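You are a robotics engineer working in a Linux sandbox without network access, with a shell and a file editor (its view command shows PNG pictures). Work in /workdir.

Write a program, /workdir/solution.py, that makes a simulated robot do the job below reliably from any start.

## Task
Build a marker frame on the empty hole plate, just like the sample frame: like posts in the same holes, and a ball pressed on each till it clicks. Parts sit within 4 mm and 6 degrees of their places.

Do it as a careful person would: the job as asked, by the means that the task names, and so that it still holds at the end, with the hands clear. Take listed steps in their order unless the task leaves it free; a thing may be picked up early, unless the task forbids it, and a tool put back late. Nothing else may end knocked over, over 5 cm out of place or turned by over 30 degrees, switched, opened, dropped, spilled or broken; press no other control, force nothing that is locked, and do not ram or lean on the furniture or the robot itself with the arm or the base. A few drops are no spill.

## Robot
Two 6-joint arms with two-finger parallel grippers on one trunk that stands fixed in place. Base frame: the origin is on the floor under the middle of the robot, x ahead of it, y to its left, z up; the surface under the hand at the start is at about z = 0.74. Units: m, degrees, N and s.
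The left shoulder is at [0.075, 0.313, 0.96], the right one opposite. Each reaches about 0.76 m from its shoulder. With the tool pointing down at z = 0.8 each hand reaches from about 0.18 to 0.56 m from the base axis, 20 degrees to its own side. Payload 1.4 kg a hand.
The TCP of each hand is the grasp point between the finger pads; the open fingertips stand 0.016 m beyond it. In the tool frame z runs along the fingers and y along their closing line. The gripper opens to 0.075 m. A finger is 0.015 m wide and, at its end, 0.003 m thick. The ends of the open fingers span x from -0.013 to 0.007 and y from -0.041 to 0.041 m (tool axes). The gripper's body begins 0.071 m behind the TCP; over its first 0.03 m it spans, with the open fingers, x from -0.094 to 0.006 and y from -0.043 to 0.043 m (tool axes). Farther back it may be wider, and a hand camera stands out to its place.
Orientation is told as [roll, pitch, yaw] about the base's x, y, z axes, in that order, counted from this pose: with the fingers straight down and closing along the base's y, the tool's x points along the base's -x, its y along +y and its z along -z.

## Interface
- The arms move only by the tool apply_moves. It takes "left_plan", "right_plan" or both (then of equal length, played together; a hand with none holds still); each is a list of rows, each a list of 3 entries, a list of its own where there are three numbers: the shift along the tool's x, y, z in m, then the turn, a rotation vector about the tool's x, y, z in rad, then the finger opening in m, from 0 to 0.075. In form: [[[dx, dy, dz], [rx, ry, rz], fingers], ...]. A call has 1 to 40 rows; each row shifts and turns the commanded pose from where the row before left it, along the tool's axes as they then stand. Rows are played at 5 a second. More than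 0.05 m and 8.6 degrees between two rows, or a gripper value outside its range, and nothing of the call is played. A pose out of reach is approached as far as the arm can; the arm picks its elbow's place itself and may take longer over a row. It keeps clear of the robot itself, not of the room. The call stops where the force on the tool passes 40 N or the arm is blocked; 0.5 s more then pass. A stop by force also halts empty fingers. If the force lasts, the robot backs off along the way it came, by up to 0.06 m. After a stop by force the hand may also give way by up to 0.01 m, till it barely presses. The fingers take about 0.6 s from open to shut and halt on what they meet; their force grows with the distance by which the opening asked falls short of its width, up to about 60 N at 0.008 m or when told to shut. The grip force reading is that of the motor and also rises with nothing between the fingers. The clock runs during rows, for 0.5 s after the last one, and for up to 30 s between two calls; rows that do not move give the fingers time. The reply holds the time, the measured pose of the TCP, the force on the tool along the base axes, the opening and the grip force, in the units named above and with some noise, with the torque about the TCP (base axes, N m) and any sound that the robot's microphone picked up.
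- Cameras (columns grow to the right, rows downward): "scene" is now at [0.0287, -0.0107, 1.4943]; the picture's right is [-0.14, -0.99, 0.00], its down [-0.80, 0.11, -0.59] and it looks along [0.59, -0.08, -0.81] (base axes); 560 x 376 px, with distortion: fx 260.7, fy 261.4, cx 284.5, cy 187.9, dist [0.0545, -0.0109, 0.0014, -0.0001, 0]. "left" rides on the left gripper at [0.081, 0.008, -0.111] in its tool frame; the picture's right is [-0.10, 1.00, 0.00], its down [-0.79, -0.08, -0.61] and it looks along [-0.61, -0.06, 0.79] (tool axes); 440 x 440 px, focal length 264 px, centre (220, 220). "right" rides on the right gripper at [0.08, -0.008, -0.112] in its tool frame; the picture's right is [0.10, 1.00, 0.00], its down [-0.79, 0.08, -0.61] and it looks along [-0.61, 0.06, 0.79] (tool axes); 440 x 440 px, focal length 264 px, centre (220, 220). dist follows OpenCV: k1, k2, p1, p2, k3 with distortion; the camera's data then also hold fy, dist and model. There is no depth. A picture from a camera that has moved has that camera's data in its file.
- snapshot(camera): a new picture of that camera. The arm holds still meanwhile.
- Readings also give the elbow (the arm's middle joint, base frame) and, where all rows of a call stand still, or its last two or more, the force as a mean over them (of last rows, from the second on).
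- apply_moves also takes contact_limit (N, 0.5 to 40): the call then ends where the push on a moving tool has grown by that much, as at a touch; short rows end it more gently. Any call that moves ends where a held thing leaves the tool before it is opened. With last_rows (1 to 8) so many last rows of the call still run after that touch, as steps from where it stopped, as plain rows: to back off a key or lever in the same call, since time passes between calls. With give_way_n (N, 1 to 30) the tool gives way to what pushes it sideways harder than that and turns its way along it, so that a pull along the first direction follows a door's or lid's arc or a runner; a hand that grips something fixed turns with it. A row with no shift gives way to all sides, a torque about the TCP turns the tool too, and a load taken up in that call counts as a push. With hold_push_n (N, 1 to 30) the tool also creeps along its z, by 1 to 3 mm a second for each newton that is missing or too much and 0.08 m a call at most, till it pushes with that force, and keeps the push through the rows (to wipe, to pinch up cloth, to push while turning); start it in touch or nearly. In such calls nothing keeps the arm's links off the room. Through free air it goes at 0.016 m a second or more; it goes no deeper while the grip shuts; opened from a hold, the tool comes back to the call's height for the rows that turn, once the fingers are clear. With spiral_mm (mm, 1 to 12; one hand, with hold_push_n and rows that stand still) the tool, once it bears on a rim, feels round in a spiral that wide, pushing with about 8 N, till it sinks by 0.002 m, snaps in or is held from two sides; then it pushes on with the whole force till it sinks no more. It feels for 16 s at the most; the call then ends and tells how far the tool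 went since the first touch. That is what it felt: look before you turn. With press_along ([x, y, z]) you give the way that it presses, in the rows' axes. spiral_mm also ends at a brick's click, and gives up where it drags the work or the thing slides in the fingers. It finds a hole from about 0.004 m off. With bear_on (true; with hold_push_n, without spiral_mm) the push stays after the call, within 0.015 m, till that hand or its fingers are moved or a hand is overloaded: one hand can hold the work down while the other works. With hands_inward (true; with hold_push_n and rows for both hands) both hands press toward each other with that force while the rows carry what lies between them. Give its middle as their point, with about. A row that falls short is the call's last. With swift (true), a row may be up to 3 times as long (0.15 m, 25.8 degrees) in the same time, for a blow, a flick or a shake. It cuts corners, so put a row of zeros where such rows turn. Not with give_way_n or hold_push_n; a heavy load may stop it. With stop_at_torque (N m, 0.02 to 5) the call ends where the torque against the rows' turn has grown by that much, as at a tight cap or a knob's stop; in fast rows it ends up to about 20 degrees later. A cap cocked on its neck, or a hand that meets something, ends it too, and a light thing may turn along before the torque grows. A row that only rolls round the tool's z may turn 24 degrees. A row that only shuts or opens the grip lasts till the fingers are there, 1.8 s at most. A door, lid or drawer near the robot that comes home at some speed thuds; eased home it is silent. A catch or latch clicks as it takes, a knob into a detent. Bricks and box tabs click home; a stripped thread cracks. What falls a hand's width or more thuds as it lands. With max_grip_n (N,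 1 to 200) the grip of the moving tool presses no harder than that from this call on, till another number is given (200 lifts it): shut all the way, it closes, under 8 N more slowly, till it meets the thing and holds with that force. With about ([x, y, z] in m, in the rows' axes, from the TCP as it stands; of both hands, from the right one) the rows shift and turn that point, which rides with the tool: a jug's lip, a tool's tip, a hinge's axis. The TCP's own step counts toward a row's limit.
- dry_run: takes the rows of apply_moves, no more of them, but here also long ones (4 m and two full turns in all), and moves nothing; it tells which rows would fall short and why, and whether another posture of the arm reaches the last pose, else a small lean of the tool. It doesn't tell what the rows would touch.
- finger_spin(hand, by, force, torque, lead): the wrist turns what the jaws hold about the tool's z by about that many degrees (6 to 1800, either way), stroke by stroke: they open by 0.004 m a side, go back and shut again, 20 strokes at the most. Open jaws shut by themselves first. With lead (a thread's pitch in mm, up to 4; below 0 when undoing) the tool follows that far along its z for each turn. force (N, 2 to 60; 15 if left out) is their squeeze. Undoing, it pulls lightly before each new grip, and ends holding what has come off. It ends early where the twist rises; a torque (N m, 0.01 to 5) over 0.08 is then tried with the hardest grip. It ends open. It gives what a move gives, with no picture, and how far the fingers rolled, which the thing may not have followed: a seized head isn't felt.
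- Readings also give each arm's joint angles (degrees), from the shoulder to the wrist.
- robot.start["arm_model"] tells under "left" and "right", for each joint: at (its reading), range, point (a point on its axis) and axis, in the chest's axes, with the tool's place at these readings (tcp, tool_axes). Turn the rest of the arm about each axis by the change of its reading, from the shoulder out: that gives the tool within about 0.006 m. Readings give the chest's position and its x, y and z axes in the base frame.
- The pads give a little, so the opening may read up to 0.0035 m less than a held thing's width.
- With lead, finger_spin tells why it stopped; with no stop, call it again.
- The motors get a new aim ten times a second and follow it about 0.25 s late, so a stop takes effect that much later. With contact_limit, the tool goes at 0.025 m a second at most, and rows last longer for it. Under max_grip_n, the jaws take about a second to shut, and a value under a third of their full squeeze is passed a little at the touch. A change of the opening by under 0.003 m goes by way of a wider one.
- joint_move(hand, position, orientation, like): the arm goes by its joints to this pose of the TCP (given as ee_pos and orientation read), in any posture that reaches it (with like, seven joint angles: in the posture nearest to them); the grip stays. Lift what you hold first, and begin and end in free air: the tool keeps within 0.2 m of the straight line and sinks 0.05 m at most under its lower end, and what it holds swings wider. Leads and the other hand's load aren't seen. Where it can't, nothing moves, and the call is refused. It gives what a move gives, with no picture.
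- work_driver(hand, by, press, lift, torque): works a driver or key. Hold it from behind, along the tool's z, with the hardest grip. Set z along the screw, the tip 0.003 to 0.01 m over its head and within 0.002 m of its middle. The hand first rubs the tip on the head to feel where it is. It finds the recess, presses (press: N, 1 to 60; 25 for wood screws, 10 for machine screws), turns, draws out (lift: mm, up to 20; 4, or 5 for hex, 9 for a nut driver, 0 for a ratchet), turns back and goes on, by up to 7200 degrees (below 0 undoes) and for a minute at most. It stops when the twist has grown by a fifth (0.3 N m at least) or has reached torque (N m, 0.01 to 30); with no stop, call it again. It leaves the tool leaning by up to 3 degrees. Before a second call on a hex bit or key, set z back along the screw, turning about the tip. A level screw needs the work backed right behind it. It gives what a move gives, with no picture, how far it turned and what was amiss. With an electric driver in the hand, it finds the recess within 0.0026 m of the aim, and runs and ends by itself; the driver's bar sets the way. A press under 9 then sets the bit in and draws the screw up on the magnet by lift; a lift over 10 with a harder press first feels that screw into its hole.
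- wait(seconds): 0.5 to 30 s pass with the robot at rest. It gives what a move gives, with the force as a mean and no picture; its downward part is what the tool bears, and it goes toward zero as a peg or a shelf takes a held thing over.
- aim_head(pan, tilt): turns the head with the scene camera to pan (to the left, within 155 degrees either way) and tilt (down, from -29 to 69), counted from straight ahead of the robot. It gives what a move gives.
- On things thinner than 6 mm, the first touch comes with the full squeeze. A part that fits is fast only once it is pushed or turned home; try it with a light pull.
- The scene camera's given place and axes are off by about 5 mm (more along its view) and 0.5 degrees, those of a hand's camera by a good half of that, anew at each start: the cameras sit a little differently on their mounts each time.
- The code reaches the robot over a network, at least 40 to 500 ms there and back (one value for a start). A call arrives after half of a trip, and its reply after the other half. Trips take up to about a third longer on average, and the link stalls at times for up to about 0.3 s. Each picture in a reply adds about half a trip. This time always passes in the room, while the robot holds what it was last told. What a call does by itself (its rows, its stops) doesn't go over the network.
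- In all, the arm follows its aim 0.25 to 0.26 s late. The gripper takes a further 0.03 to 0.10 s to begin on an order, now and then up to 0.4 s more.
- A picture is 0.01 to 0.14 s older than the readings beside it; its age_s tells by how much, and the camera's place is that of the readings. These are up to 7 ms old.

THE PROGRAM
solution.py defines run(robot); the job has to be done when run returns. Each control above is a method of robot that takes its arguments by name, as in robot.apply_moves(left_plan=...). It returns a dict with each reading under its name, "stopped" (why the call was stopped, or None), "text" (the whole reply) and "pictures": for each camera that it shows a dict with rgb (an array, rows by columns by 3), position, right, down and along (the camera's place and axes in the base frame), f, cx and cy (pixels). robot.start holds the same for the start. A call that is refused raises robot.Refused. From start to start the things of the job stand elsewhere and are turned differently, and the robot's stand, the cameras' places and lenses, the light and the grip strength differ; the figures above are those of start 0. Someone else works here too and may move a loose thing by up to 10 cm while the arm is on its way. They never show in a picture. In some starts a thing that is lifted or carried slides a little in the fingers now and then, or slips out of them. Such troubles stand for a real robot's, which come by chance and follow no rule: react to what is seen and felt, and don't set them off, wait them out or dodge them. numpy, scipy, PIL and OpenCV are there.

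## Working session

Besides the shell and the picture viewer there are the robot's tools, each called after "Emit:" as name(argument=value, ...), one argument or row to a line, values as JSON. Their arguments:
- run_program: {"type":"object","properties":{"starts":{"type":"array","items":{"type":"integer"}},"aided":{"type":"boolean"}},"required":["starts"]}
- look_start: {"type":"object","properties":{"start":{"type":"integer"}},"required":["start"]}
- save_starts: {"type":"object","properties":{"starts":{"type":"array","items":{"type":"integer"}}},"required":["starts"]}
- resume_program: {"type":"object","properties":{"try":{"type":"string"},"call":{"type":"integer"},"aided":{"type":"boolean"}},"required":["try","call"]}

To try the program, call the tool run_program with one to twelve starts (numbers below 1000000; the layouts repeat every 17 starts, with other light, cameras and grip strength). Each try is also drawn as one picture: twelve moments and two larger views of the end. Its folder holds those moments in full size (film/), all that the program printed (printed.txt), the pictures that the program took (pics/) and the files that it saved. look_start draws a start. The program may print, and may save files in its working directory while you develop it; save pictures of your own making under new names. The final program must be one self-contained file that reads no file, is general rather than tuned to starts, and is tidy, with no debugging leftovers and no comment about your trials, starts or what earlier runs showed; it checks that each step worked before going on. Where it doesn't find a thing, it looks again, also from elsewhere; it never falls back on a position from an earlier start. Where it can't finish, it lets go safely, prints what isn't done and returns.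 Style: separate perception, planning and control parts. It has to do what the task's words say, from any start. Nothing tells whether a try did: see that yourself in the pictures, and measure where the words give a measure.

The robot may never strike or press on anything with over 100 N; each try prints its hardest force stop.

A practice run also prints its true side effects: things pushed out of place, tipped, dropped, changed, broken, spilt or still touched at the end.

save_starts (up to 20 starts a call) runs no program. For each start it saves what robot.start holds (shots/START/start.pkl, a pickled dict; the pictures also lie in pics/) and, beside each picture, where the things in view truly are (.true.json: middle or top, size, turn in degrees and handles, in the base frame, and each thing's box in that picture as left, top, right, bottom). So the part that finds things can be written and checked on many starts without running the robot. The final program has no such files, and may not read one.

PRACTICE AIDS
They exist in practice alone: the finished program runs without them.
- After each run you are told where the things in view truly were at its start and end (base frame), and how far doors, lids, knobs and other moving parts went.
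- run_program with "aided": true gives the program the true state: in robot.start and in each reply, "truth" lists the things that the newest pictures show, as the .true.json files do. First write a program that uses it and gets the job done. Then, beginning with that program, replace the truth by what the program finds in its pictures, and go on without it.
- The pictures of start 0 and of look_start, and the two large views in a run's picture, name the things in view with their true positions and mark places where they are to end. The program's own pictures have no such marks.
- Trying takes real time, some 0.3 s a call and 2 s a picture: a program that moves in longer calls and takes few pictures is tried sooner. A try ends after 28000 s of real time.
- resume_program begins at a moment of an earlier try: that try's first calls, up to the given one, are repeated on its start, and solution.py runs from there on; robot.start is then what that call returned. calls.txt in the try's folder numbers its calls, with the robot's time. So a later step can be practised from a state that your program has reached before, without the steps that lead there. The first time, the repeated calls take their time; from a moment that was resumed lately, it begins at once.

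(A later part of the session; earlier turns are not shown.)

```bash
cd /workdir; cat src/p5_job.py
```

```text
# =============================================================================
# The job: keeping track of the table
# =============================================================================

HEAD_AIMS = ((0, 55), (15, 60), (-15, 60), (0, 45))


def same_place(first, second, shift, swing):
    return (norm(first.pos - second.pos) < shift
            and norm(turn_vector(first.rot @ second.rot.T)) < swing)


def same_part(first, second, shift):
    return first.kind is second.kind and norm((first.middle - second.middle)[:2]) < shift


class Scout:
    """Looks with the head and the hands, and keeps the layout up to date."""

    def __init__(self, robot):
        self.robot = robot
        self.calibration = Calibration()
        self.arms = {side: Arm(robot, name, self.calibration) for name, side in SIDES.items()}
        self.head_shift = np.zeros(3)
        self.layout, self.prepared = None, False
        self.studied = []    # loose parts as a hand's camera has seen them
        self.ghosts = []     # what the head takes for parts, though a hand's camera saw none

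    def update(self, **changes):
        self.layout = replace(self.layout, **changes)

    def park(self, arm):
        arm.travel(park_pose(arm.side), [TABLE, ROBOT_BODY] if self.layout is None else self.layout.blocks())
        arm.anchor()

    def head_view(self):
        picture = self.robot.snapshot(camera="scene")["pictures"]["scene"]
        return View(picture, camera_pose(picture).shifted(self.head_shift), table_colour(picture["rgb"]))

    def read_task(self):
        """Find the empty plate and the sample, and read the sample until two looks agree."""
        earlier = []
        for pan, tilt in HEAD_AIMS:
            self.robot.aim_head(pan=pan, tilt=tilt)
            for _ in range(2):
                view = self.head_view()
                plates = sorted(((plate, read_pattern(view, plate)) for plate in find_plates(view)),
                                key=lambda found: len(found[1]))
                if len(plates) < 2 or not plates[1][1]:
                    continue
                (plate, _), (model, pattern) = plates
                if pattern in earlier:
                    slots = tuple(Slot(kind, hole, post) for hole, post in pattern.items() for kind in (post, BALL))
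                    self.layout = Layout(Block(*find_table(view)), plate, model, slots)
                    self.calibration.place_plate(plate)
                    return
                earlier.append(pattern)
        raise Setback("the plate and the sample frame were not both found")

    def survey(self):
        """Take stock with the head camera.  Returns the plate as it shows there, or None."""
        view = self.head_view()
        found, seen = find_plates(view), [None, None]
        gaps = np.array([[norm(new.pos - old.pos) for new in found] for old in self.layout.plates])
        for old, new in zip(*linear_sum_assignment(gaps)):
            if gaps[old, new] < 0.15:
                seen[old] = found[new]
        plate, model = (new or old for new, old in zip(seen, self.layout.plates))
        holders = find_holders(view)
        holders += [old for old in self.layout.holders if all(norm(old.pos - new.pos) > 0.1 for new in holders)]
        self.update(plate=plate, sample=model, holders=tuple(holders[:2]), clutter=tuple(find_bulky_things(view)))
        self.note_loose(self.studied + [part for part in self.loose_parts(view)
                                        if not any(same_part(part, ghost, 6 * MM) for ghost in self.ghosts)])
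        note(None, "survey", len(found), *self.layout.loose)  # dbg
        self.update(plate=self.calibration.plate)
        return seen[0]

    def follow_plate(self):
        """Survey, and start afresh from there if the plate has been moved.  Returns whether it has."""
        seen = self.survey()
        if seen is None or same_place(seen, self.layout.plate, 7 * MM, 4 * DEG):
            return False
        note(None, "PLATE MOVED", (seen.pos - self.layout.plate.pos) / MM, (seen.yaw - self.layout.plate.yaw) / DEG)  # dbg
        self.calibration.place_plate(seen, 5 * MM)
        self.update(plate=self.calibration.plate)
        return True

    def loose_parts(self, view):
        layout = self.layout
        parts = find_loose_parts(view, layout.support, layout.mounted(), layout.plates, layout.clutter)
        return [part for part in parts if layout.on_table(part)]

    def note_loose(self, parts):
        """Keep these as the loose parts; of two at one place, the first."""
        kept = []
        for part in parts:
            if not any(same_part(part, other, 16 * MM) for other in kept):
                kept.append(part)
        self.update(loose=tuple(kept))

    def replace_part(self, old, new):
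        """Forget a loose part, or learn of one, or both."""
        self.studied = [part for part in (new, *self.studied) if part is not None and part is not old]
        self.note_loose(self.studied + [part for part in self.layout.loose if part is not old])

    def find_camera(self, arm):
        """Find how the hand's camera sits on its mount, from where it sees the fingertips."""
        shifts = []
        for yaw in (0, -20, -35, 15, -50):
            pose = Pose(tool_rotation(0.0, arm.side * yaw * DEG), np.array([0.3, 0.38 * arm.side, 0.9]))
            arm.travel(pose, self.layout.blocks(), FULL_OPENING)
            arm.look()
            arm.table = table_colour(arm.picture["rgb"])
            shift = camera_shift(arm.view())
            note(arm, "shift", None if shift is None else shift / MM)  # dbg
            if shift is not None:
                if any(norm(shift - other) < 1 * MM for other in shifts):
                    shifts = [shift]
                    break
                shifts.append(shift)
        if shifts:
            arm.camera = arm.given_camera.shifted(np.median(shifts, axis=0))

    def sight_plate(self, arm, least_rings, rough=False, learn=True):
        """Look at the plate and learn from it.  Returns it as this arm now sees it, or None.

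        A rough look is one of an arm that is hardly calibrated yet.
        """
        view, expected = arm.look(), self.layout.plate
        reach = (20 * MM + 0.15 * norm(view.eye - expected.pos)) if rough else 15 * MM
        sight = None if rough else track_plate(view, expected, least_rings)
        sight = sight or locate_plate(view, expected, max(least_rings, 4), reach)
        if sight is None:
            note(arm, "plate not seen")  # dbg
            return None
        note(arm, "plate", sight.rings, (sight.pose.pos - self.calibration.plate.pos) / MM, turn_vector(sight.pose.rot @ self.calibration.plate.rot.T) / DEG)  # dbg
        if learn:
            self.calibration.learn(arm.side, arm.q, view.tool, sight)
            self.update(plate=self.calibration.plate)
        return arm.pose @ view.tool.inverse() @ sight.pose

    def tour(self, arm, count):
        """Take the arm through postures from which it sees the plate, stopping at each."""
        for q in viewing_postures(arm.model, self.layout.plate, self.layout.blocks(), count):
            arm.travel(arm.model.pose(q), self.layout.blocks())
            yield
        self.park(arm)

    def calibrate(self, arm):
        """Learn the arm's errors from the plate; returns whether it was seen often enough."""
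        sights = 0
        for _ in self.tour(arm, 6):
            sights += self.sight_plate(arm, 6, rough=sights < 3) is not None
        return sights >= 4

    def prepare(self):
        """Read the task, then calibrate the arms on a plate that stays in its place meanwhile."""
        for arm in self.arms.values():
            self.park(arm)
        self.read_task()
        before = self.survey() or self.layout.plate
        for arm in self.arms.values():
            self.find_camera(arm)
            self.park(arm)
        waiting = list(self.arms.values())
        for _ in range(3):
            waiting = [arm for arm in waiting if not self.calibrate(arm)]
            after = self.survey() or before
            if same_place(before, after, 5 * MM, 3 * DEG) and same_place(self.layout.plate, after, 30 * MM, 4 * DEG):
                self.head_shift += self.layout.plate.pos - after.pos
                after = self.layout.plate
                if not waiting:
                    break
            else:
                waiting = waiting or list(self.arms.values())
                self.calibration.place_plate(after)
                self.update(plate=after)
            before = after
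        note(None, "head shift", self.head_shift / MM)  # dbg
        self.prepared = True

    def search(self):
        """Look for loose parts all over the table with the hands' cameras."""
        note(None, "SEARCH")  # dbg
        found = []
        for arm in self.arms.values():
            for pose in search_poses(arm.side):
                if in_range(arm.model.joints(pose)):
                    arm.travel(pose, self.layout.blocks(), FULL_OPENING)
                    found += self.loose_parts(arm.look())
            self.park(arm)
        found.sort(key=lambda part: not part.upright)
        self.note_loose(found + self.studied)
        self.studied, self.ghosts = list(self.layout.loose), []
        self.follow_plate()

    def inspect(self):
        """Look at the frame from several sides, and note which parts are in their places.

        A ball that is there but has not clicked counts as a loose one.
        """
        covers_seen = []
        for arm in self.arms.values():
            for _ in self.tour(arm, 2):
                plate = self.sight_plate(arm, 3)
                if plate is not None:
                    covers_seen.append([colour_cover(arm.view(), slot.on(plate)) for slot in self.layout.slots])
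        for slot, shares in zip(self.layout.slots, np.transpose(covers_seen)):
            shares, part = shares[~np.isnan(shares)], slot.on(self.layout.plate)
            note(None, "inspect", str(slot), shares)  # dbg
            if len(shares) and shares.max() < 0.3:
                self.update(filled=self.layout.filled - {slot})
            elif len(shares) and np.median(shares) > 0.55 and slot not in self.layout.filled:
                if slot.kind is BALL:
                    self.replace_part(None, replace(part, origin=part.at(4 * MM)))
                else:
                    self.fill(slot)

    def fill(self, slot):
        self.update(filled=self.layout.filled | {slot})
        for part in self.layout.loose:
            if same_part(part, slot.on(self.layout.plate), 10 * MM):
                self.replace_part(part, None)


# =============================================================================
# The job: handling one part
# =============================================================================

PAD = np.array([0, 0, 8]) * MM
# A camera judges distance least well, so a part that does not enter is aimed nearer or farther.
AIMS_BEYOND = np.array([0, 0, -1.8, 1.6, -3.2, 3.0]) * MM


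class Fitter:
    """Takes parts, and mounts them or puts them down, with one arm."""

    def __init__(self, arm, scout):
        self.arm, self.scout = arm, scout

    @property
    def layout(self):
        return self.scout.layout

    def study(self, move):
        """Look at the part from above the planned grip; returns the view and the part as it shows."""
        arm, layout = self.arm, self.layout
        arm.travel(move.stance.tool.shifted(LOOK_LIFT * UP), layout.blocks(), pick_opening(move.stance.grip) + 6 * MM)
        view = arm.look()
        found = study_part(view, move.part, layout.support, layout.mounted(), layout.plates)
        if found is None or norm(found.middle - move.part.middle) > 12 * MM:
            self.scout.ghosts.append(move.part)
        if found is None or not layout.on_table(found):
            self.scout.replace_part(move.part, None)
            raise Setback(f"the {move.part.kind.name} is not where it was")
        self.scout.replace_part(move.part, found)
        return view, found

    def pick(self, move):
        """Take the part.  Returns False if it turns out to lie otherwise than was planned for."""
        arm, grip, kind = self.arm, move.stance.grip, move.part.kind
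        far_view, found = self.study(move)
        if angle_between(found.axis, move.part.axis) > 20 * DEG or norm(found.middle - move.part.middle) > 12 * MM:
            return False

        goal = shifted_to(move.stance, found)
        arm.go_straight(goal.shifted(1 * MM * UP), pick_opening(grip))
        heights = (-2.5 * MM, 3 * MM) if found.upright else (-1 * MM, 2 * MM)
        self.scout.replace_part(found, None)
        for _ in range(4):
            view = arm.look()
            part, agreement = measure_resting(view, found)
            note(arm, "at", agreement, part, (pinpoint(far_view.eye, found.origin, view.eye, part.origin) - part.origin) / MM)  # dbg
            if agreement < 0.35:
                raise Setback(f"the {kind.name} has moved")
            part = replace(part, origin=pinpoint(far_view.eye, found.origin, view.eye, part.origin))
            place = goal.place(PAD) + part.middle - found.middle
            if arm.steer(PAD, place, heights, np.array([0, 0, 0, 2, 1.1, 0]) * MM):
                break
        if kind is BALL:
            ball = settle_ball(view, part, found.votes, self.layout.support, self.layout.plates)
            if ball.upright != found.upright:
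                self.scout.replace_part(None, ball)
                arm.rise(45 * MM)
                return False
            part = replace(part, axis=ball.axis)
        self.grasp(part)
        arm.errand = move.slot
        arm.rise(22 * MM, 6 * MM)
        return True

    def grasp(self, part):
        """Shut the fingers.  That squares a post, and brings a part to the middle between them."""
        arm, kind = self.arm, part.kind
        held = part.moved(arm.pose.inverse())
        note(arm, "gripping", held.origin / MM, held.axis)  # dbg
        held = Part(kind, held.origin * [1, 0, 1], unit(held.axis * [1, not part.upright and kind is BALL, 1]))
        arm.rest(0.0)
        note(arm, "gripped")  # dbg
        if not arm.holds(held):
            raise Setback(f"the fingers missed the {kind.name}")
        spare = arm.width + PAD_GIVE - 2 * kind.radius
        if spare > 2.5 * MM:
            held = replace(held, origin=held.origin + [0, np.sign(held.axis[Y]) * spare / 2, 0])
        arm.held = held

    def measure_held(self, tip_height=None):
        """Refit the held part in the last picture, keeping its tip's depth unless its height is given.

        Returns whether the part showed.
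        """
        arm = self.arm
        view, guess = arm.view(), arm.held.moved(arm.pose)
        if not arm.holds(arm.held):
            raise Setback(f"the {guess.kind.name} has slipped out")
        part = refit_held(view, guess)
        if part is None:
            return False
        ray = unit(part.tip - view.eye)
        if tip_height is None:
            tip = view.eye + ray * dot(guess.tip - view.eye, ray)
        else:
            tip = view.at_height(part.tip, tip_height)
        held = replace(guess, origin=guess.origin + tip - guess.tip).moved(arm.pose.inverse())
        note(arm, "held", (held.origin - arm.held.origin) / MM, "size cue z", (part.tip - tip)[Z] / MM, "view", angle_between(ray, -UP) / DEG)  # dbg
        arm.held = held
        return True

    def sight_slot(self, slot, lowered=False):
        """Look at the slot and the held part; returns the part as it would sit there."""
        plate = self.scout.sight_plate(self.arm, 2, learn=not lowered)
        if not self.measure_held() and not lowered:
            raise Setback(f"the {slot.kind.name} has slipped")
        if slot.kind is BALL:
            post = find_post(self.arm.view(), slot.base.on(plate or self.layout.plate), (0.3 if plate else 2) * MM)
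            if post is not None:
                return Part(BALL, post.at(slot.post.body + BALL.below))
            if not lowered:
                raise Setback(f"the {slot.base} does not show")
        if plate is None and not lowered:
            raise Setback("the plate is not where it was")
        return slot.on(plate or self.layout.plate)

    def offset(self, slot):
        """Look where the lowered part is, counted from its home."""
        home = self.sight_slot(slot, lowered=True).tip
        note(self.arm, "gap", (self.arm.pose.place(self.arm.held.tip) - home) / MM)  # dbg
        return self.arm.pose.place(self.arm.held.tip) - home

    def learn_length(self, slot, offset):
        """The part has landed on the rim, and that shows how far it truly sticks out of the fingers."""
        miss = slot.kind.stroke - offset[Z]
        note_truth(self.arm, slot)  # dbg
        if abs(miss) < 8 * MM:
            self.measure_held(self.arm.pose.place(self.arm.held.tip)[Z] + miss)

    def line_up(self, slot, beyond):
        """Bring the held part's tip over the hole or stud, or so far beyond; returns where it has to enter."""
        arm, stroke = self.arm, slot.kind.stroke
        target = self.sight_slot(slot)
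        arm.go_straight(nearest_pose(arm.held, target, arm.pose).shifted((stroke + 8 * MM) * UP), step=6 * MM)
        for _ in range(8):
            mouth = self.sight_slot(slot).tip + stroke * UP
            mouth = mouth + beyond * unit((mouth - arm.pose.place(arm.camera.pos)) * [1, 1, 0])
            if arm.steer(arm.held.tip, mouth, (3 * MM, 13 * MM), 0.8 * MM):
                break
        note_truth(arm, slot)  # dbg
        return mouth

    def enter(self, slot, beyond):
        """Line the held part up and lower it; returns whether it has gone in."""
        arm, kind = self.arm, slot.kind
        entered = kind.stroke - (1.7 * MM if kind is BALL else 3.5 * MM)
        mouth = self.line_up(slot, beyond)
        tip = arm.held.tip
        arm.dip(tip, arm.course(tip, mouth)[1][SHOULDER_JOINT] + 13 * MM, to_touch=True)
        note(arm, "dipped", (arm.pose.place(tip) - mouth) / MM)  # dbg
        offset = self.offset(slot)
        if offset[Z] >= entered:
            arm.push(tip, -5 * UP)
            note(arm, "pushed", 5, (arm.pose.place(tip) - mouth) / MM)  # dbg
            offset = self.offset(slot)
        if arm.clicked:
            return True
        if offset[Z] >= entered:
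            self.learn_length(slot, offset)
            return False
        if norm(offset[:2]) > 5 * MM or (kind is BALL and offset[Z] < -1.5 * MM):
            raise Setback(f"the {slot} has gone past its place")
        return True

    def click_home(self, slot):
        """Push a ball that is on its stud, harder and harder, till it clicks."""
        arm = self.arm
        start = arm.pose.place(arm.held.tip)
        for force in (9, 14, 18, 22, 26):
            if arm.clicked or norm(arm.pose.place(arm.held.tip) - start) > (8 + 0.5 * force) * MM:
                break
            arm.push(arm.held.tip, -force * UP)
            note(arm, "pushed", force, (arm.pose.place(arm.held.tip) - start) / MM)  # dbg
        return arm.clicked

    def press_home(self, slot):
        """Push an entered post down to its shoulder."""
        arm, home = self.arm, slot.on(self.layout.plate).tip
        arm.go_straight(arm.pose.shifted((home - arm.pose.place(arm.held.tip)) * UP), step=4 * MM, learn=False)
        for force in (4, 9):
            arm.push(arm.held.tip, -force * UP)
            note(arm, "pushed", force, (arm.pose.place(arm.held.tip) - home) / MM)  # dbg
            offset = self.offset(slot)
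            if offset[Z] < 2.5 * MM:
                return True
        self.learn_length(slot, offset)
        return False

    def mount(self, move):
        """Put the held part in its slot, and keep hold of it."""
        arm, slot = self.arm, move.slot
        arm.clicked = False
        stance = mount_stance(arm.model, move.stance.grip, slot, self.layout)
        if stance.cost >= IMPOSSIBLE:
            raise Setback(f"the {slot} is out of reach with this grip")
        goal = nearest_pose(arm.held, slot.on(self.layout.plate), stance.tool)
        arm.travel(goal.shifted((slot.kind.stroke + 24 * MM) * UP), self.layout.blocks())
        finish = self.click_home if slot.kind is BALL else self.press_home
        for beyond in AIMS_BEYOND:
            entered = self.enter(slot, beyond)
            if entered and finish(slot):
                note_truth(arm, slot)  # dbg
                arm.rest()
                return
            arm.rest()
            arm.rise(slot.kind.stroke + 8 * MM if entered else 12 * MM, 6 * MM)
        raise Setback(f"the {slot} does not go on")

    def finish(self, pull):
        """Let go of the mounted part, after shifting the plate by it if a pull is given."""
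        arm, scout = self.arm, self.scout
        tip, arm.held = arm.held.tip, None
        if pull is not None:
            arm.drag(pull)
            scout.calibration.place_plate(self.layout.plate.shifted(pull), 5 * MM, 5 * DEG)
            scout.update(plate=scout.calibration.plate)
            arm.push(tip, -4 * UP)
        self.let_go()

    def set_down(self):
        """Put the held part on a free spot of the table, from which it can go to a slot."""
        arm = self.arm
        stance = choose_spot(self.scout.calibration.models, arm.side, arm.held, self.layout, arm.errand)
        if stance is None:
            raise Setback(f"there is no spot for the {arm.held.kind.name}")
        part = arm.held.moved(stance.tool)
        note(arm, "SET DOWN", part, stance.cost)  # dbg
        arm.travel(stance.tool.shifted(20 * MM * UP), self.layout.blocks())
        arm.look()
        self.measure_held()
        for depth in np.arange(4, 20, 5) * MM:
            goal = nearest_pose(arm.held, part, arm.pose).shifted(-depth * UP)
            arm.go_straight(goal, step=3 * MM, learn=False)
            note(arm, "down", (arm.pose.place(arm.held.origin) - part.origin) / MM)  # dbg
            if (arm.pose.pos - goal.pos)[Z] > 2 * MM:
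                break
        self.scout.replace_part(None, part)

    def put_away(self):
        """Set down what is held, if anything is, and let go of it in any case."""
        if self.arm.held is not None:
            try:
                self.set_down()
            finally:
                self.let_go()

    def let_go(self):
        arm = self.arm
        arm.rest()
        arm.rest(arm.opening or min(arm.width + 22 * MM, FULL_OPENING))
        arm.held = None
        arm.rise(45 * MM)

    def back_off(self):
        """Get clear after a setback, keeping the part if the fingers still have it."""
        arm = self.arm
        if arm.held is not None and arm.holds(arm.held):
            arm.rest()
            arm.rise(40 * MM)
        elif norm(arm.pose.pos - park_pose(arm.side).pos) > 30 * MM:
            self.let_go()
        else:
            arm.held = None


# =============================================================================
# The job: the whole frame
# =============================================================================

MOST_MOVES = 45
DOUBTFUL_COST = 65


class Job:
    def __init__(self, robot):
        self.scout = Scout(robot)
        self.failures = (Setback, robot.Refused, ValueError)    # the last if a fit breaks down
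        self.troubles = []
        self.searched = False    # the hands have searched the table since the last part went on
        self.doubtful = False    # a failed step may have changed the frame
        self.plate_home = None   # where the plate stood before it was first pulled

    def next_move(self):
        """Posts go first, then balls.  Where no part is found, the hands' cameras search."""
        for stage in (POSTS, [BALL]):
            while True:
                layout = self.scout.layout
                slots = [slot for slot in layout.missing
                         if slot.kind in stage and (slot.kind is not BALL or slot.base in layout.filled)]
                if not slots:
                    break
                pulled = 0.0 if self.plate_home is None else norm(layout.plate.pos - self.plate_home)
                pull = choose_pull(layout, LONGEST_PULL - pulled) if stage is POSTS else None
                handles = [slot for slot in slots if pull is not None and pulls_straight(layout, slot, pull)]
                move = choose_move(self.scout.calibration.models, layout, handles or slots, self.troubles)
                if move is not None and (move.cost < DOUBTFUL_COST or self.searched):
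                    return move, pull if handles else None
                if self.searched:
                    break
                self.searched = True
                self.scout.search()
        return None, None

    def deliver(self, fitter, move):
        """Mount the held part, a second time if the plate was moved; returns whether it is on."""
        arm = fitter.arm
        for _ in range(2):
            try:
                fitter.mount(move)
                return True
            except self.failures as setback:
                if arm.clicked and move.part.kind is BALL:
                    return True
                print(setback)
                fitter.back_off()
                self.scout.park(arm)
                if arm.held is None or not self.scout.follow_plate():
                    break
        self.troubles.append(Trouble(move.slot.on(fitter.layout.plate).origin, arm.side, move.stance.grip))
        self.doubtful = True
        return False

    def carry_out(self, move, pull):
        scout = self.scout
        fitter = Fitter(scout.arms[move.side], scout)
        taken = False
        try:
            taken = fitter.pick(move)
        finally:
            if not taken:
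                self.troubles.append(Trouble(move.part.origin, move.side, move.stance.grip))
        if taken and move.direct and self.deliver(fitter, move):
            scout.fill(move.slot)
            self.searched = False
            if pull is not None and self.plate_home is None:
                self.plate_home = scout.layout.plate.pos
            fitter.finish(pull)
        fitter.put_away()
        scout.park(fitter.arm)

    def free_hands(self):
        """Put down whatever is held, and take both hands away from the table."""
        for arm in self.scout.arms.values():
            fitter = Fitter(arm, self.scout)
            for step in (fitter.back_off, fitter.put_away, partial(self.scout.park, arm)):
                try:
                    step()
                except self.failures as setback:
                    print(setback)

    def step(self):
        """Do what is next; returns whether there was anything to do."""
        scout = self.scout
        if not scout.prepared:
            scout.prepare()
        scout.follow_plate()
        move, pull = (None, None) if self.doubtful else self.next_move()
        if move is not None:
            note(None, "MOVE", move.side, move.part, str(move.slot), tilt_of(move.stance.grip) / DEG, move.cost, move.direct, pull)  # dbg
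            self.carry_out(move, pull)
            return True
        filled, doubtful, self.doubtful = scout.layout.filled, self.doubtful, False
        scout.inspect()
        return doubtful or scout.layout.filled != filled

    def work(self):
        for _ in range(MOST_MOVES):
            try:
                if not self.step():
                    return
            except self.failures as setback:
                print(setback)
                self.free_hands()


def run(robot):
    job = Job(robot)
    job.work()
    layout = job.scout.layout
    if layout is None:
        print("Not done: the whole frame.")
    elif layout.missing:
        print("Not done: " + ", ".join(map(str, layout.missing)) + ".")
    else:
        print("The frame is complete.")
```

```bash
cd /workdir; cat src/p4_ctrl.py src/p3b_choice.py
```

```text
# =============================================================================
# Control
# =============================================================================

class Setback(Exception):
    """A step did not work; the job has to look again and go on from there."""


STIFFNESS = np.array([80.0, 80.0, 80.0, 10.0, 10.0, 10.0])
PAD_GIVE = 1.7 * MM


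class Arm:
    """One arm with its gripper and camera.  Poses given to it are true ones.

    Its joints are soft and stick.  Long moves therefore lead each joint by its
    friction, and fine ones are made of short pulses; both learn as they go.
    """

    def __init__(self, robot, name, calibration):
        self.robot, self.name, self.side = robot, name, SIDES[name]
        self.calibration = calibration
        self.friction = np.ones(6)
        self.stiction = np.array([[0, 0.15, 0, 0.35, 0.3, 0],          # going back
                                  [0, 0.4, 0, 0.35, 0.3, 0]]) * DEG      # going forth
        self.opening, self.clicked = FULL_OPENING, False
        self.held = self.errand = None    # the part in the fingers (tool frame), and its slot
        self._read(robot.start)
        self.aim, self.aim_known = forward(self.q, self.side), False
        self.picture = robot.start["pictures"][name]
        self.table = table_colour(self.picture["rgb"])
        self.given_camera = self.camera = forward(self.q, self.side).inverse() @ camera_pose(self.picture)

    @property
    def model(self):
        return self.calibration.models[self.side]

    @property
    def pose(self):
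        return self.model.pose(self.q)

    def _read(self, reply):
        rot = Rotation.from_euler("xyz", reply[self.name + "_orientation"], degrees=True).as_matrix()
        pose = Pose(rot @ TOOL_DOWN, np.array(reply[self.name + "_ee_pos"]))
        angles = np.delete(reply[self.name + "_joint angles"], 2) * DEG
        self.q = blend(angles, 0.04 * DEG, pose, 0.04 * DEG, self.side)
        self.width = reply[self.name + "_opening"]
        self.force = np.array(reply[self.name + "_force"])  # dbg
        self.clicked |= "snap" in (reply.get("heard") or "")
        self.reply = reply
        if self.held is not None and self.holds_stud(self.held):
            self.held = hanging(self.held)

    def look(self):
        """Take a picture; again if its camera data show that the arm has crept since it was read."""
        for _ in range(3):
            self.picture = self.robot.snapshot(camera=self.name)["pictures"][self.name]
            expected = forward(self.q, self.side) @ self.given_camera
            if norm(turn_vector(camera_pose(self.picture).rot @ expected.rot.T)) < 0.27 * DEG:
                break
            note(self, "CREPT")  # dbg
            self._read(self.robot.wait(seconds=0.5))
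        return self.view()

    def view(self):
        """The last picture, placed by what is now known of the arm."""
        return View(self.picture, self.pose @ self.camera, self.table, self.pose, self.width)

    def holds_stud(self, part):
        """A post that slides down through the fingers may be caught by its stud."""
        return part.kind is not BALL and abs(self.width + PAD_GIVE - 2 * STUD_RADIUS) < 1.8 * MM

    def holds(self, part):
        """Whether the fingers are as far apart as a part of the tool frame asks."""
        endwise = abs(part.axis[Y]) > 0.6
        spare = self.width + PAD_GIVE - 2 * part.kind.radius
        return -2.5 * MM < spare < (11 if endwise else 2.5) * MM or self.holds_stud(part)

    def anchor(self):
        """Make the commanded pose known again by commanding one outright."""
        pose = forward(self.lead(self.q), self.side)
        angles = Rotation.from_matrix(pose.rot @ TOOL_DOWN).as_euler("xyz", degrees=True)
        try:
            self._read(self.robot.joint_move(hand=self.name, position=pose.pos.tolist(),
                                             orientation=angles.tolist(),
                                             like=self.reply[self.name + "_joint angles"]))
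        except self.robot.Refused as refusal:
            print(f"the {self.name} arm goes on from its last aim: {refusal}")
        else:
            self.aim, self.aim_known = pose, True

    def play(self, aims, opening=None):
        """Command these joint angles, one row each.  Returns whether all were played."""
        if not self.aim_known:
            self.anchor()
        self.opening = self.opening if opening is None else opening
        rows, poses, last = [], [], self.aim
        for aim in np.clip(aims, JOINT_RANGE[0] - 7 * DEG, JOINT_RANGE[1] + 5 * DEG):
            goal = forward(aim, self.side)
            size = max(norm(goal.pos - last.pos) / (49 * MM), norm(turn_vector(last.rot.T @ goal.rot)) / (8.5 * DEG))
            for left in range(int(size) + 1, 0, -1):
                shift = np.round((goal.pos - last.pos) @ last.rot / left, 4)
                swing = np.round(turn_vector(last.rot.T @ goal.rot) / left, 4)
                last = last @ Pose(turn(swing), shift)
                rows.append([shift.tolist(), swing.tolist(), float(self.opening)])
                poses.append(last)
        for first in range(0, len(rows), 40):
            self._read(self.robot.apply_moves(**{self.name + "_plan": rows[first:first + 40]}))
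            self.aim = poses[:first + 40][-1]
            if self.reply["stopped"] or "out of reach" in self.reply["text"]:
                self.aim, self.aim_known = forward(self.q, self.side), False
                note(self, "STOPPED", self.reply["stopped"], self.reply["text"][:200].replace("\n", " "))  # dbg
                return False
        return True

    def lead(self, q, way=0):
        """The aims with which joints at q go back (-1), rest (0) or go forth (1)."""
        back, forth = sliding_lag(q)
        return q + (forth - back) / 2 + way * self.friction * (forth + back) / 2

    def follow(self, path, opening=None, learn=True):
        """Move through these joint angles."""
        steps = np.diff(np.vstack([self.q, path]), axis=0)
        way = np.clip(steps / (0.08 * DEG), -1, 1)
        aims = self.lead(path, way)
        if not self.play(np.vstack([aims, aims[-1], aims[-1], self.lead(path[-1])]), opening):
            raise Setback(f"the {self.name} arm was stopped: {self.reply['stopped'] or 'out of reach'}")
        if learn and np.any(np.abs(path[-1] - self.q) > np.array([1, 1, 1.5, 2, 2, 2]) * DEG):
            note(self, "OFF", (path[-1] - self.q) / DEG)  # dbg
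            self.aim_known = False
        elif learn and len(path) > 3:
            sure = np.abs(way[-3:].mean(0)) > 0.99
            self.friction += 0.2 * sure * np.clip((path[-1] - self.q) / (aims[-1] - path[-1] + 1e-9), -0.4, 0.4)

    def go_straight(self, pose, opening=None, step=12 * MM, learn=True):
        path = self.model.joints(straight(self.pose, pose, step))
        if not in_range(path, 6 * DEG).all():
            raise Setback(f"the {self.name} arm does not reach")
        self.follow(path, opening, learn)

    def rise(self, height, step=12 * MM):
        """Go straight up, as far as the arm reaches."""
        path = self.model.joints(straight(self.pose, self.pose.shifted(height * UP), step))
        path = path[np.logical_and.accumulate(in_range(path, 8 * DEG))]
        if len(path):
            self.follow(path, learn=False)

    def travel(self, pose, blocks, opening=None):
        points = hand_points(self.opening if self.held is None else 2 * self.held.kind.radius)
        if self.held is not None:
            points = np.vstack([points, part_points(self.held)])
        path = route(self.model, self.pose, pose, blocks, points)
        if path is None:
            raise Setback(f"the {self.name} arm finds no way")
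        self.follow(path, opening)

    def nudge(self, change, pulse, shares, learn=True):
        """Shift some joints a little, by a pulse past their friction; each share of it lasts one row."""
        start, way = self.q, np.sign(change)
        going = (way > 0).astype(int), JOINTS
        pushes = [self.lead(start, way) + way * (self.stiction[going] + share * pulse) for share in shares]
        self.play([self.lead(start), *pushes, self.lead(start + change)])
        if learn and np.any((way == 0) & (np.abs(self.q - start) > np.array([1, 1, 1.5, 3, 3, 3]) * 0.3 * DEG)):
            note(self, "CREEP", (self.q - start) / DEG)  # dbg
            self.aim_known = False
        elif learn:
            short = pulse * (1 - (self.q - start) / (change + 1e-9))
            self.stiction[going] += np.clip(0.5 * short, -0.3 * DEG, 0.3 * DEG)
            self.stiction = np.clip(self.stiction, -0.6 * DEG, 1.2 * DEG)

    def course(self, point, place):
        """What takes a point of the tool to a place, by shoulder and wrist alone.

        Returns the joints' changes and the way that the point goes with each.
        """
        slopes = jacobian(self.q, self.side, point)[:3]
        used = [SHOULDER_JOINT, WRIST_PITCH, WRIST_YAW]
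        change = np.zeros(6)
        change[used] = np.linalg.solve(slopes[:, used], place - self.pose.place(point))
        return change, change * norm(slopes.T)

    def dip(self, point, way, to_touch=False):
        """Swing the arm from the shoulder, so that a point of the tool goes this far down; gently if to a touch."""
        lever = norm(jacobian(self.q, self.side, point)[:3, SHOULDER_JOINT])
        change = (JOINTS == SHOULDER_JOINT) * way / lever
        shares = (0.2, 0.4, 0.6, 0.8, 1, 1) if to_touch else (1, 1, 1)
        self.nudge(change, np.abs(change) / 0.9, shares, learn=not to_touch)

    def steer(self, point, place, heights, tolerance):
        """Bring a point of the tool to where a dip, between the two heights long, ends at place.

        Returns whether it was there already, or as near as it will get.
        """
        futile = 0
        for attempt in range(4):
            change, ways = self.course(point, place)
            height = ways[SHOULDER_JOINT]
            astray = (np.abs(ways) > tolerance) & (JOINTS != SHOULDER_JOINT)
            note(self, "steer", ways[[1, 3, 4]] / MM)  # dbg
            if not heights[0] < height < heights[1] + 8 * MM * astray.any():
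                way = height - np.mean(heights)
                self.dip(point, way)
                sunk = height - self.course(point, place)[1][SHOULDER_JOINT]
                futile = futile + 1 if sunk < way / 4 and way > 0 else 0
                if futile == 2 and height > heights[1] + 3 * MM:
                    raise Setback(f"something is in the way of the {self.name} hand")
                if futile == 2:
                    return True
            elif astray.any():
                change = np.clip(change, -2 * DEG, 2 * DEG) * astray
                self.nudge(change, 2.3 * DEG * np.abs(change / DEG) ** 0.75, [1])
            else:
                return attempt == 0
        return False

    def rest(self, opening=None):
        """Stay where the arm is, without pushing."""
        self.play([self.lead(self.q)] * 2, opening)

    def push(self, point, force):
        """Bear for a moment with this force at a point of the tool."""
        give = jacobian(self.q, self.side, point)[:3].T @ force / STIFFNESS
        aim = self.lead(self.q, np.clip(give / (0.3 * DEG), -1, 1) * (STIFFNESS > 20)) + give
        self.play([self.q + 0.6 * (aim - self.q), aim, aim, aim])

    def drag(self, shift):
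        """Pull what the fingers hold along the table, making up for the joints' give."""
        most = np.array([5, 3, 3, 14, 10, 5]) * DEG
        end = self.pose.shifted(shift - 1 * MM * UP)
        aim = self.lead(self.q)
        for goal in [*self.model.joints(straight(self.pose, end, 4 * MM)), self.model.joints(end)]:
            aim = goal + np.clip(aim - self.q, -most, most) - 0.3 * (goal - self.q)
            self.play([aim, aim])
            note(self, "drag", (self.pose.pos - end.pos) / MM, (aim - self.q) / DEG, self.force)  # dbg
        self.rest()


# =============================================================================
# Planning: which part goes next, and where
# =============================================================================

RELAY_COST = 14.0
EASY_REACH = 0.69
LONGEST_PULL = 42 * MM


@dataclass(frozen=True, eq=False)
class Move:
    """A part, the arm that takes it and how, and the slot that it is meant for.

    A move that is not direct only puts the part down where it can be gripped better.
    """
    cost: float
    side: int
    part: Part
    stance: Stance
    slot: Slot
    direct: bool


@dataclass(frozen=True, eq=False)
class Trouble:
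    """A place where a step has failed, and with which arm and grip."""
    place: np.ndarray
    side: int
    grip: Part


def wariness(troubles, side, grip, part):
    """The cost of trying again what has failed; another grip or arm costs less."""
    return sum(9 + (trouble.side == side) * (3 + 6 * (angle_between(trouble.grip.axis, grip.axis) < 11 * DEG))
               for trouble in troubles if norm(trouble.place - part.origin) < 15 * MM)


def can_stand_up(grip):
    """Whether the hand keeps clear of the table when it holds the lying part upright."""
    return -40 * DEG < tilt_of(grip) < 52 * DEG and abs(grip.axis[Y]) < 0.2


def overturn_cost(tilt):
    """The more a ball lies on its head, the harder it is to stand up."""
    return (np.maximum(tilt - LYING_BALL_TILT, 0) / (8 * DEG)) ** 2


def relay_cost(grip, part):
    """The cost of putting a part down and taking it anew; twice if it cannot be stood up at once."""
    if part.upright or can_stand_up(grip):
        return RELAY_COST + (tilt_of(grip) / (45 * DEG)) ** 2
    return 2 * RELAY_COST + overturn_cost(angle_between(tool_rotation(LEANS[2:-2], 0.0) @ grip.axis, UP).min())


def mount_stance(model, grip, slot, layout):
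    """Mounting is surest with the camera looking down on the plate at a slant."""
    stance = upright_stance(model, grip, slot.on(layout.plate), layout.blocks(slot.base))
    tilt = tilt_of(grip) / DEG
    return replace(stance, cost=stance.cost + ((tilt - 12) / 18) ** 2 + 2 * max(tilt - 48, 0))


def choose_move(models, layout, slots, troubles):
    """The next move toward filling these slots, or None if no part for them can be gripped.

    Parts are shared out among the slots first.  Then goes the part that is easy
    to take and whose slot would be hardest to reach once the others are filled.
    """
    @lru_cache(maxsize=None)
    def picks(part):
        """The best ways to take a part, as (cost, cost of a relay, side, stance)."""
        ways = [(stance.cost + wariness(troubles, side, stance.grip, part),
                 relay_cost(stance.grip, part), side, stance)
                for side, model in models.items() for stance in ways_to_take(model, part, layout.blocks(part))]
        return sorted(ways, key=lambda way: way[0] + way[1])[:60]

    @lru_cache(maxsize=None)
    def mounting(side, grip, slot):
        return (mount_stance(models[side], grip, slot, layout).cost
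                + wariness(troubles, side, grip, slot.on(layout.plate)))

    def best_move(part, slot):
        easiest = min(mounting(side, grip, slot) for side in models for grip in upright_grips(slot.kind))
        moves = [Move(IMPOSSIBLE, 0, part, None, slot, False)]
        for cost, relay, side, stance in picks(part):
            moves.append(Move(cost + relay + easiest, side, part, stance, slot, False))
            if cost < IMPOSSIBLE and (part.upright or part.kind is not BALL):
                moves.append(Move(cost + mounting(side, stance.grip, slot), side, part, stance, slot, True))
        return min(moves, key=cost_of)

    chosen = []
    for kind in (*POSTS, BALL):
        table = [[best_move(part, slot) for slot in slots if slot.kind is kind]
                 for part in layout.loose if part.kind is kind]
        if table:
            pairs = zip(*linear_sum_assignment([[move.cost for move in row] for row in table]))
            chosen += [table[row][column] for row, column in pairs]

    def urgency(move):
        if not move.direct:
            return 10 * (not move.part.upright) - 0.3 * move.cost
        crowded = replace(layout, filled=layout.filled | set(slots) - {move.slot})
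        now, later = (mount_stance(models[move.side], move.stance.grip, move.slot, state).cost
                      for state in (layout, crowded))
        return min(later - now, 30) - 0.3 * (move.cost - now)

    return max((move for move in chosen if move.cost < IMPOSSIBLE), key=urgency, default=None)


def free_places(layout, count):
    """Well spaced places on the table with much room, in easy reach of both arms."""
    places = grid_of(np.arange(0.3, 0.63, 0.02), spread(0.4, 0.02), [TABLE_Z])
    room = np.min([block.gaps(places) for block in layout.blocks() if block is not TABLE], axis=0)
    merit = (np.minimum(room, 70 * MM) - (room < 30 * MM) - 0.1 * norm(places - [0.42, 0, TABLE_Z])
             - 15 * MM * ramp(places[:, X], 0.35, 0.3))
    chosen = []
    for place in places[np.argsort(-merit)]:
        if len(chosen) < count and all(norm(place - other) > 70 * MM for other in chosen):
            chosen.append(place)
    return chosen


def standing_spots(models, side, held, layout, slot):
    """Ways to stand the held part on the table; the costs include taking it on to the slot."""
    blocks = layout.blocks()
    mounts = sorted(((mount_stance(model, grip, slot, layout).cost, model, grip)
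                     for model in models.values() for grip in upright_grips(held.kind)), key=score_of)[:8]
    for place in free_places(layout, 14):
        part = Part(held.kind, place + held.kind.below * UP)
        stance = upright_stance(models[side], held, part, blocks)
        if stance.cost < IMPOSSIBLE:
            later = min(cost + upright_stance(model, grip, part, blocks).cost for cost, model, grip in mounts)
            yield replace(stance, cost=stance.cost + later - mounts[0][0])


def lying_spots(models, side, held, layout):
    """Ways to lay the held part on the table; the costs include standing it up afterwards."""
    blocks, kind = layout.blocks(), held.kind
    tilts = angle_between(tool_rotation(LEANS, 0.0) @ held.axis, UP)
    if kind is BALL:
        unfit = overturn_cost(tilts) + IMPOSSIBLE * (tilts < 60 * DEG)
    else:
        unfit = ((tilts - 90 * DEG) / (2 * DEG)) ** 2
    for place in free_places(layout, 8):
        for yaw in np.arange(0, 360, 20) * DEG:
            rot = tool_rotation(LEANS, yaw)
            poses = Pose(rot, place + kind.radius * UP - rot @ held.middle)
            costs = stance_costs(models[side], poses, held, blocks)
            best = np.argmin(costs + unfit)
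            if costs[best] + unfit[best] < IMPOSSIBLE:
                part = held.moved(poses[best])
                later = min((stance.cost + relay_cost(stance.grip, part) for model in models.values()
                             for stance in lying_stances(model, part, blocks, SQUARE)), default=IMPOSSIBLE)
                yield Stance(costs[best] + unfit[best] + later, poses[best], held)


def choose_spot(models, side, held, layout, slot):
    """The stance that puts the held part down so that it is easiest to go on from there, or None."""
    spots = list(standing_spots(models, side, held, layout, slot))
    if all(spot.cost > RELAY_COST for spot in spots):
        spots += lying_spots(models, side, held, layout)
    return min(spots, key=cost_of, default=None)


def choose_pull(layout, longest):
    """A short free shift of the plate, if that is needed to bring all holes within reach."""
    def farthest(shift):
        places = layout.plate.place(HOLES[[slot.hole for slot in layout.missing]]) + shift
        return np.min([norm((places - shoulder_of(side))[:, :2]) for side in SIDES.values()], axis=0).max()

    if farthest(0.0) < EASY_REACH or longest < 10 * MM:
        return None
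    corners = grid_of(np.linspace(-1, 1, 21), np.linspace(-1, 1, 15), [0]) * [*PLATE_HALF, 0] - 15 * MM * UP
    footprint = plate_middle(layout.plate).place(corners)
    others = replace(layout, plate=layout.sample, filled=frozenset()).blocks()[1:]
    shifts = [length * heading(angle) for length in np.linspace(0.4, 1, 4) * longest
              for angle in np.arange(120, 241, 15) * DEG]
    free = [shift for shift in shifts if min(block.gaps(footprint + shift).min() for block in others) > 6 * MM]
    return min(free, key=farthest, default=None)


def pulls_straight(layout, slot, shift):
    """Whether a pull at this slot's post shifts the plate without turning it much."""
    return norm(np.cross(slot.on(layout.plate).origin - plate_middle(layout.plate).pos, unit(shift))) < 40 * MM
```

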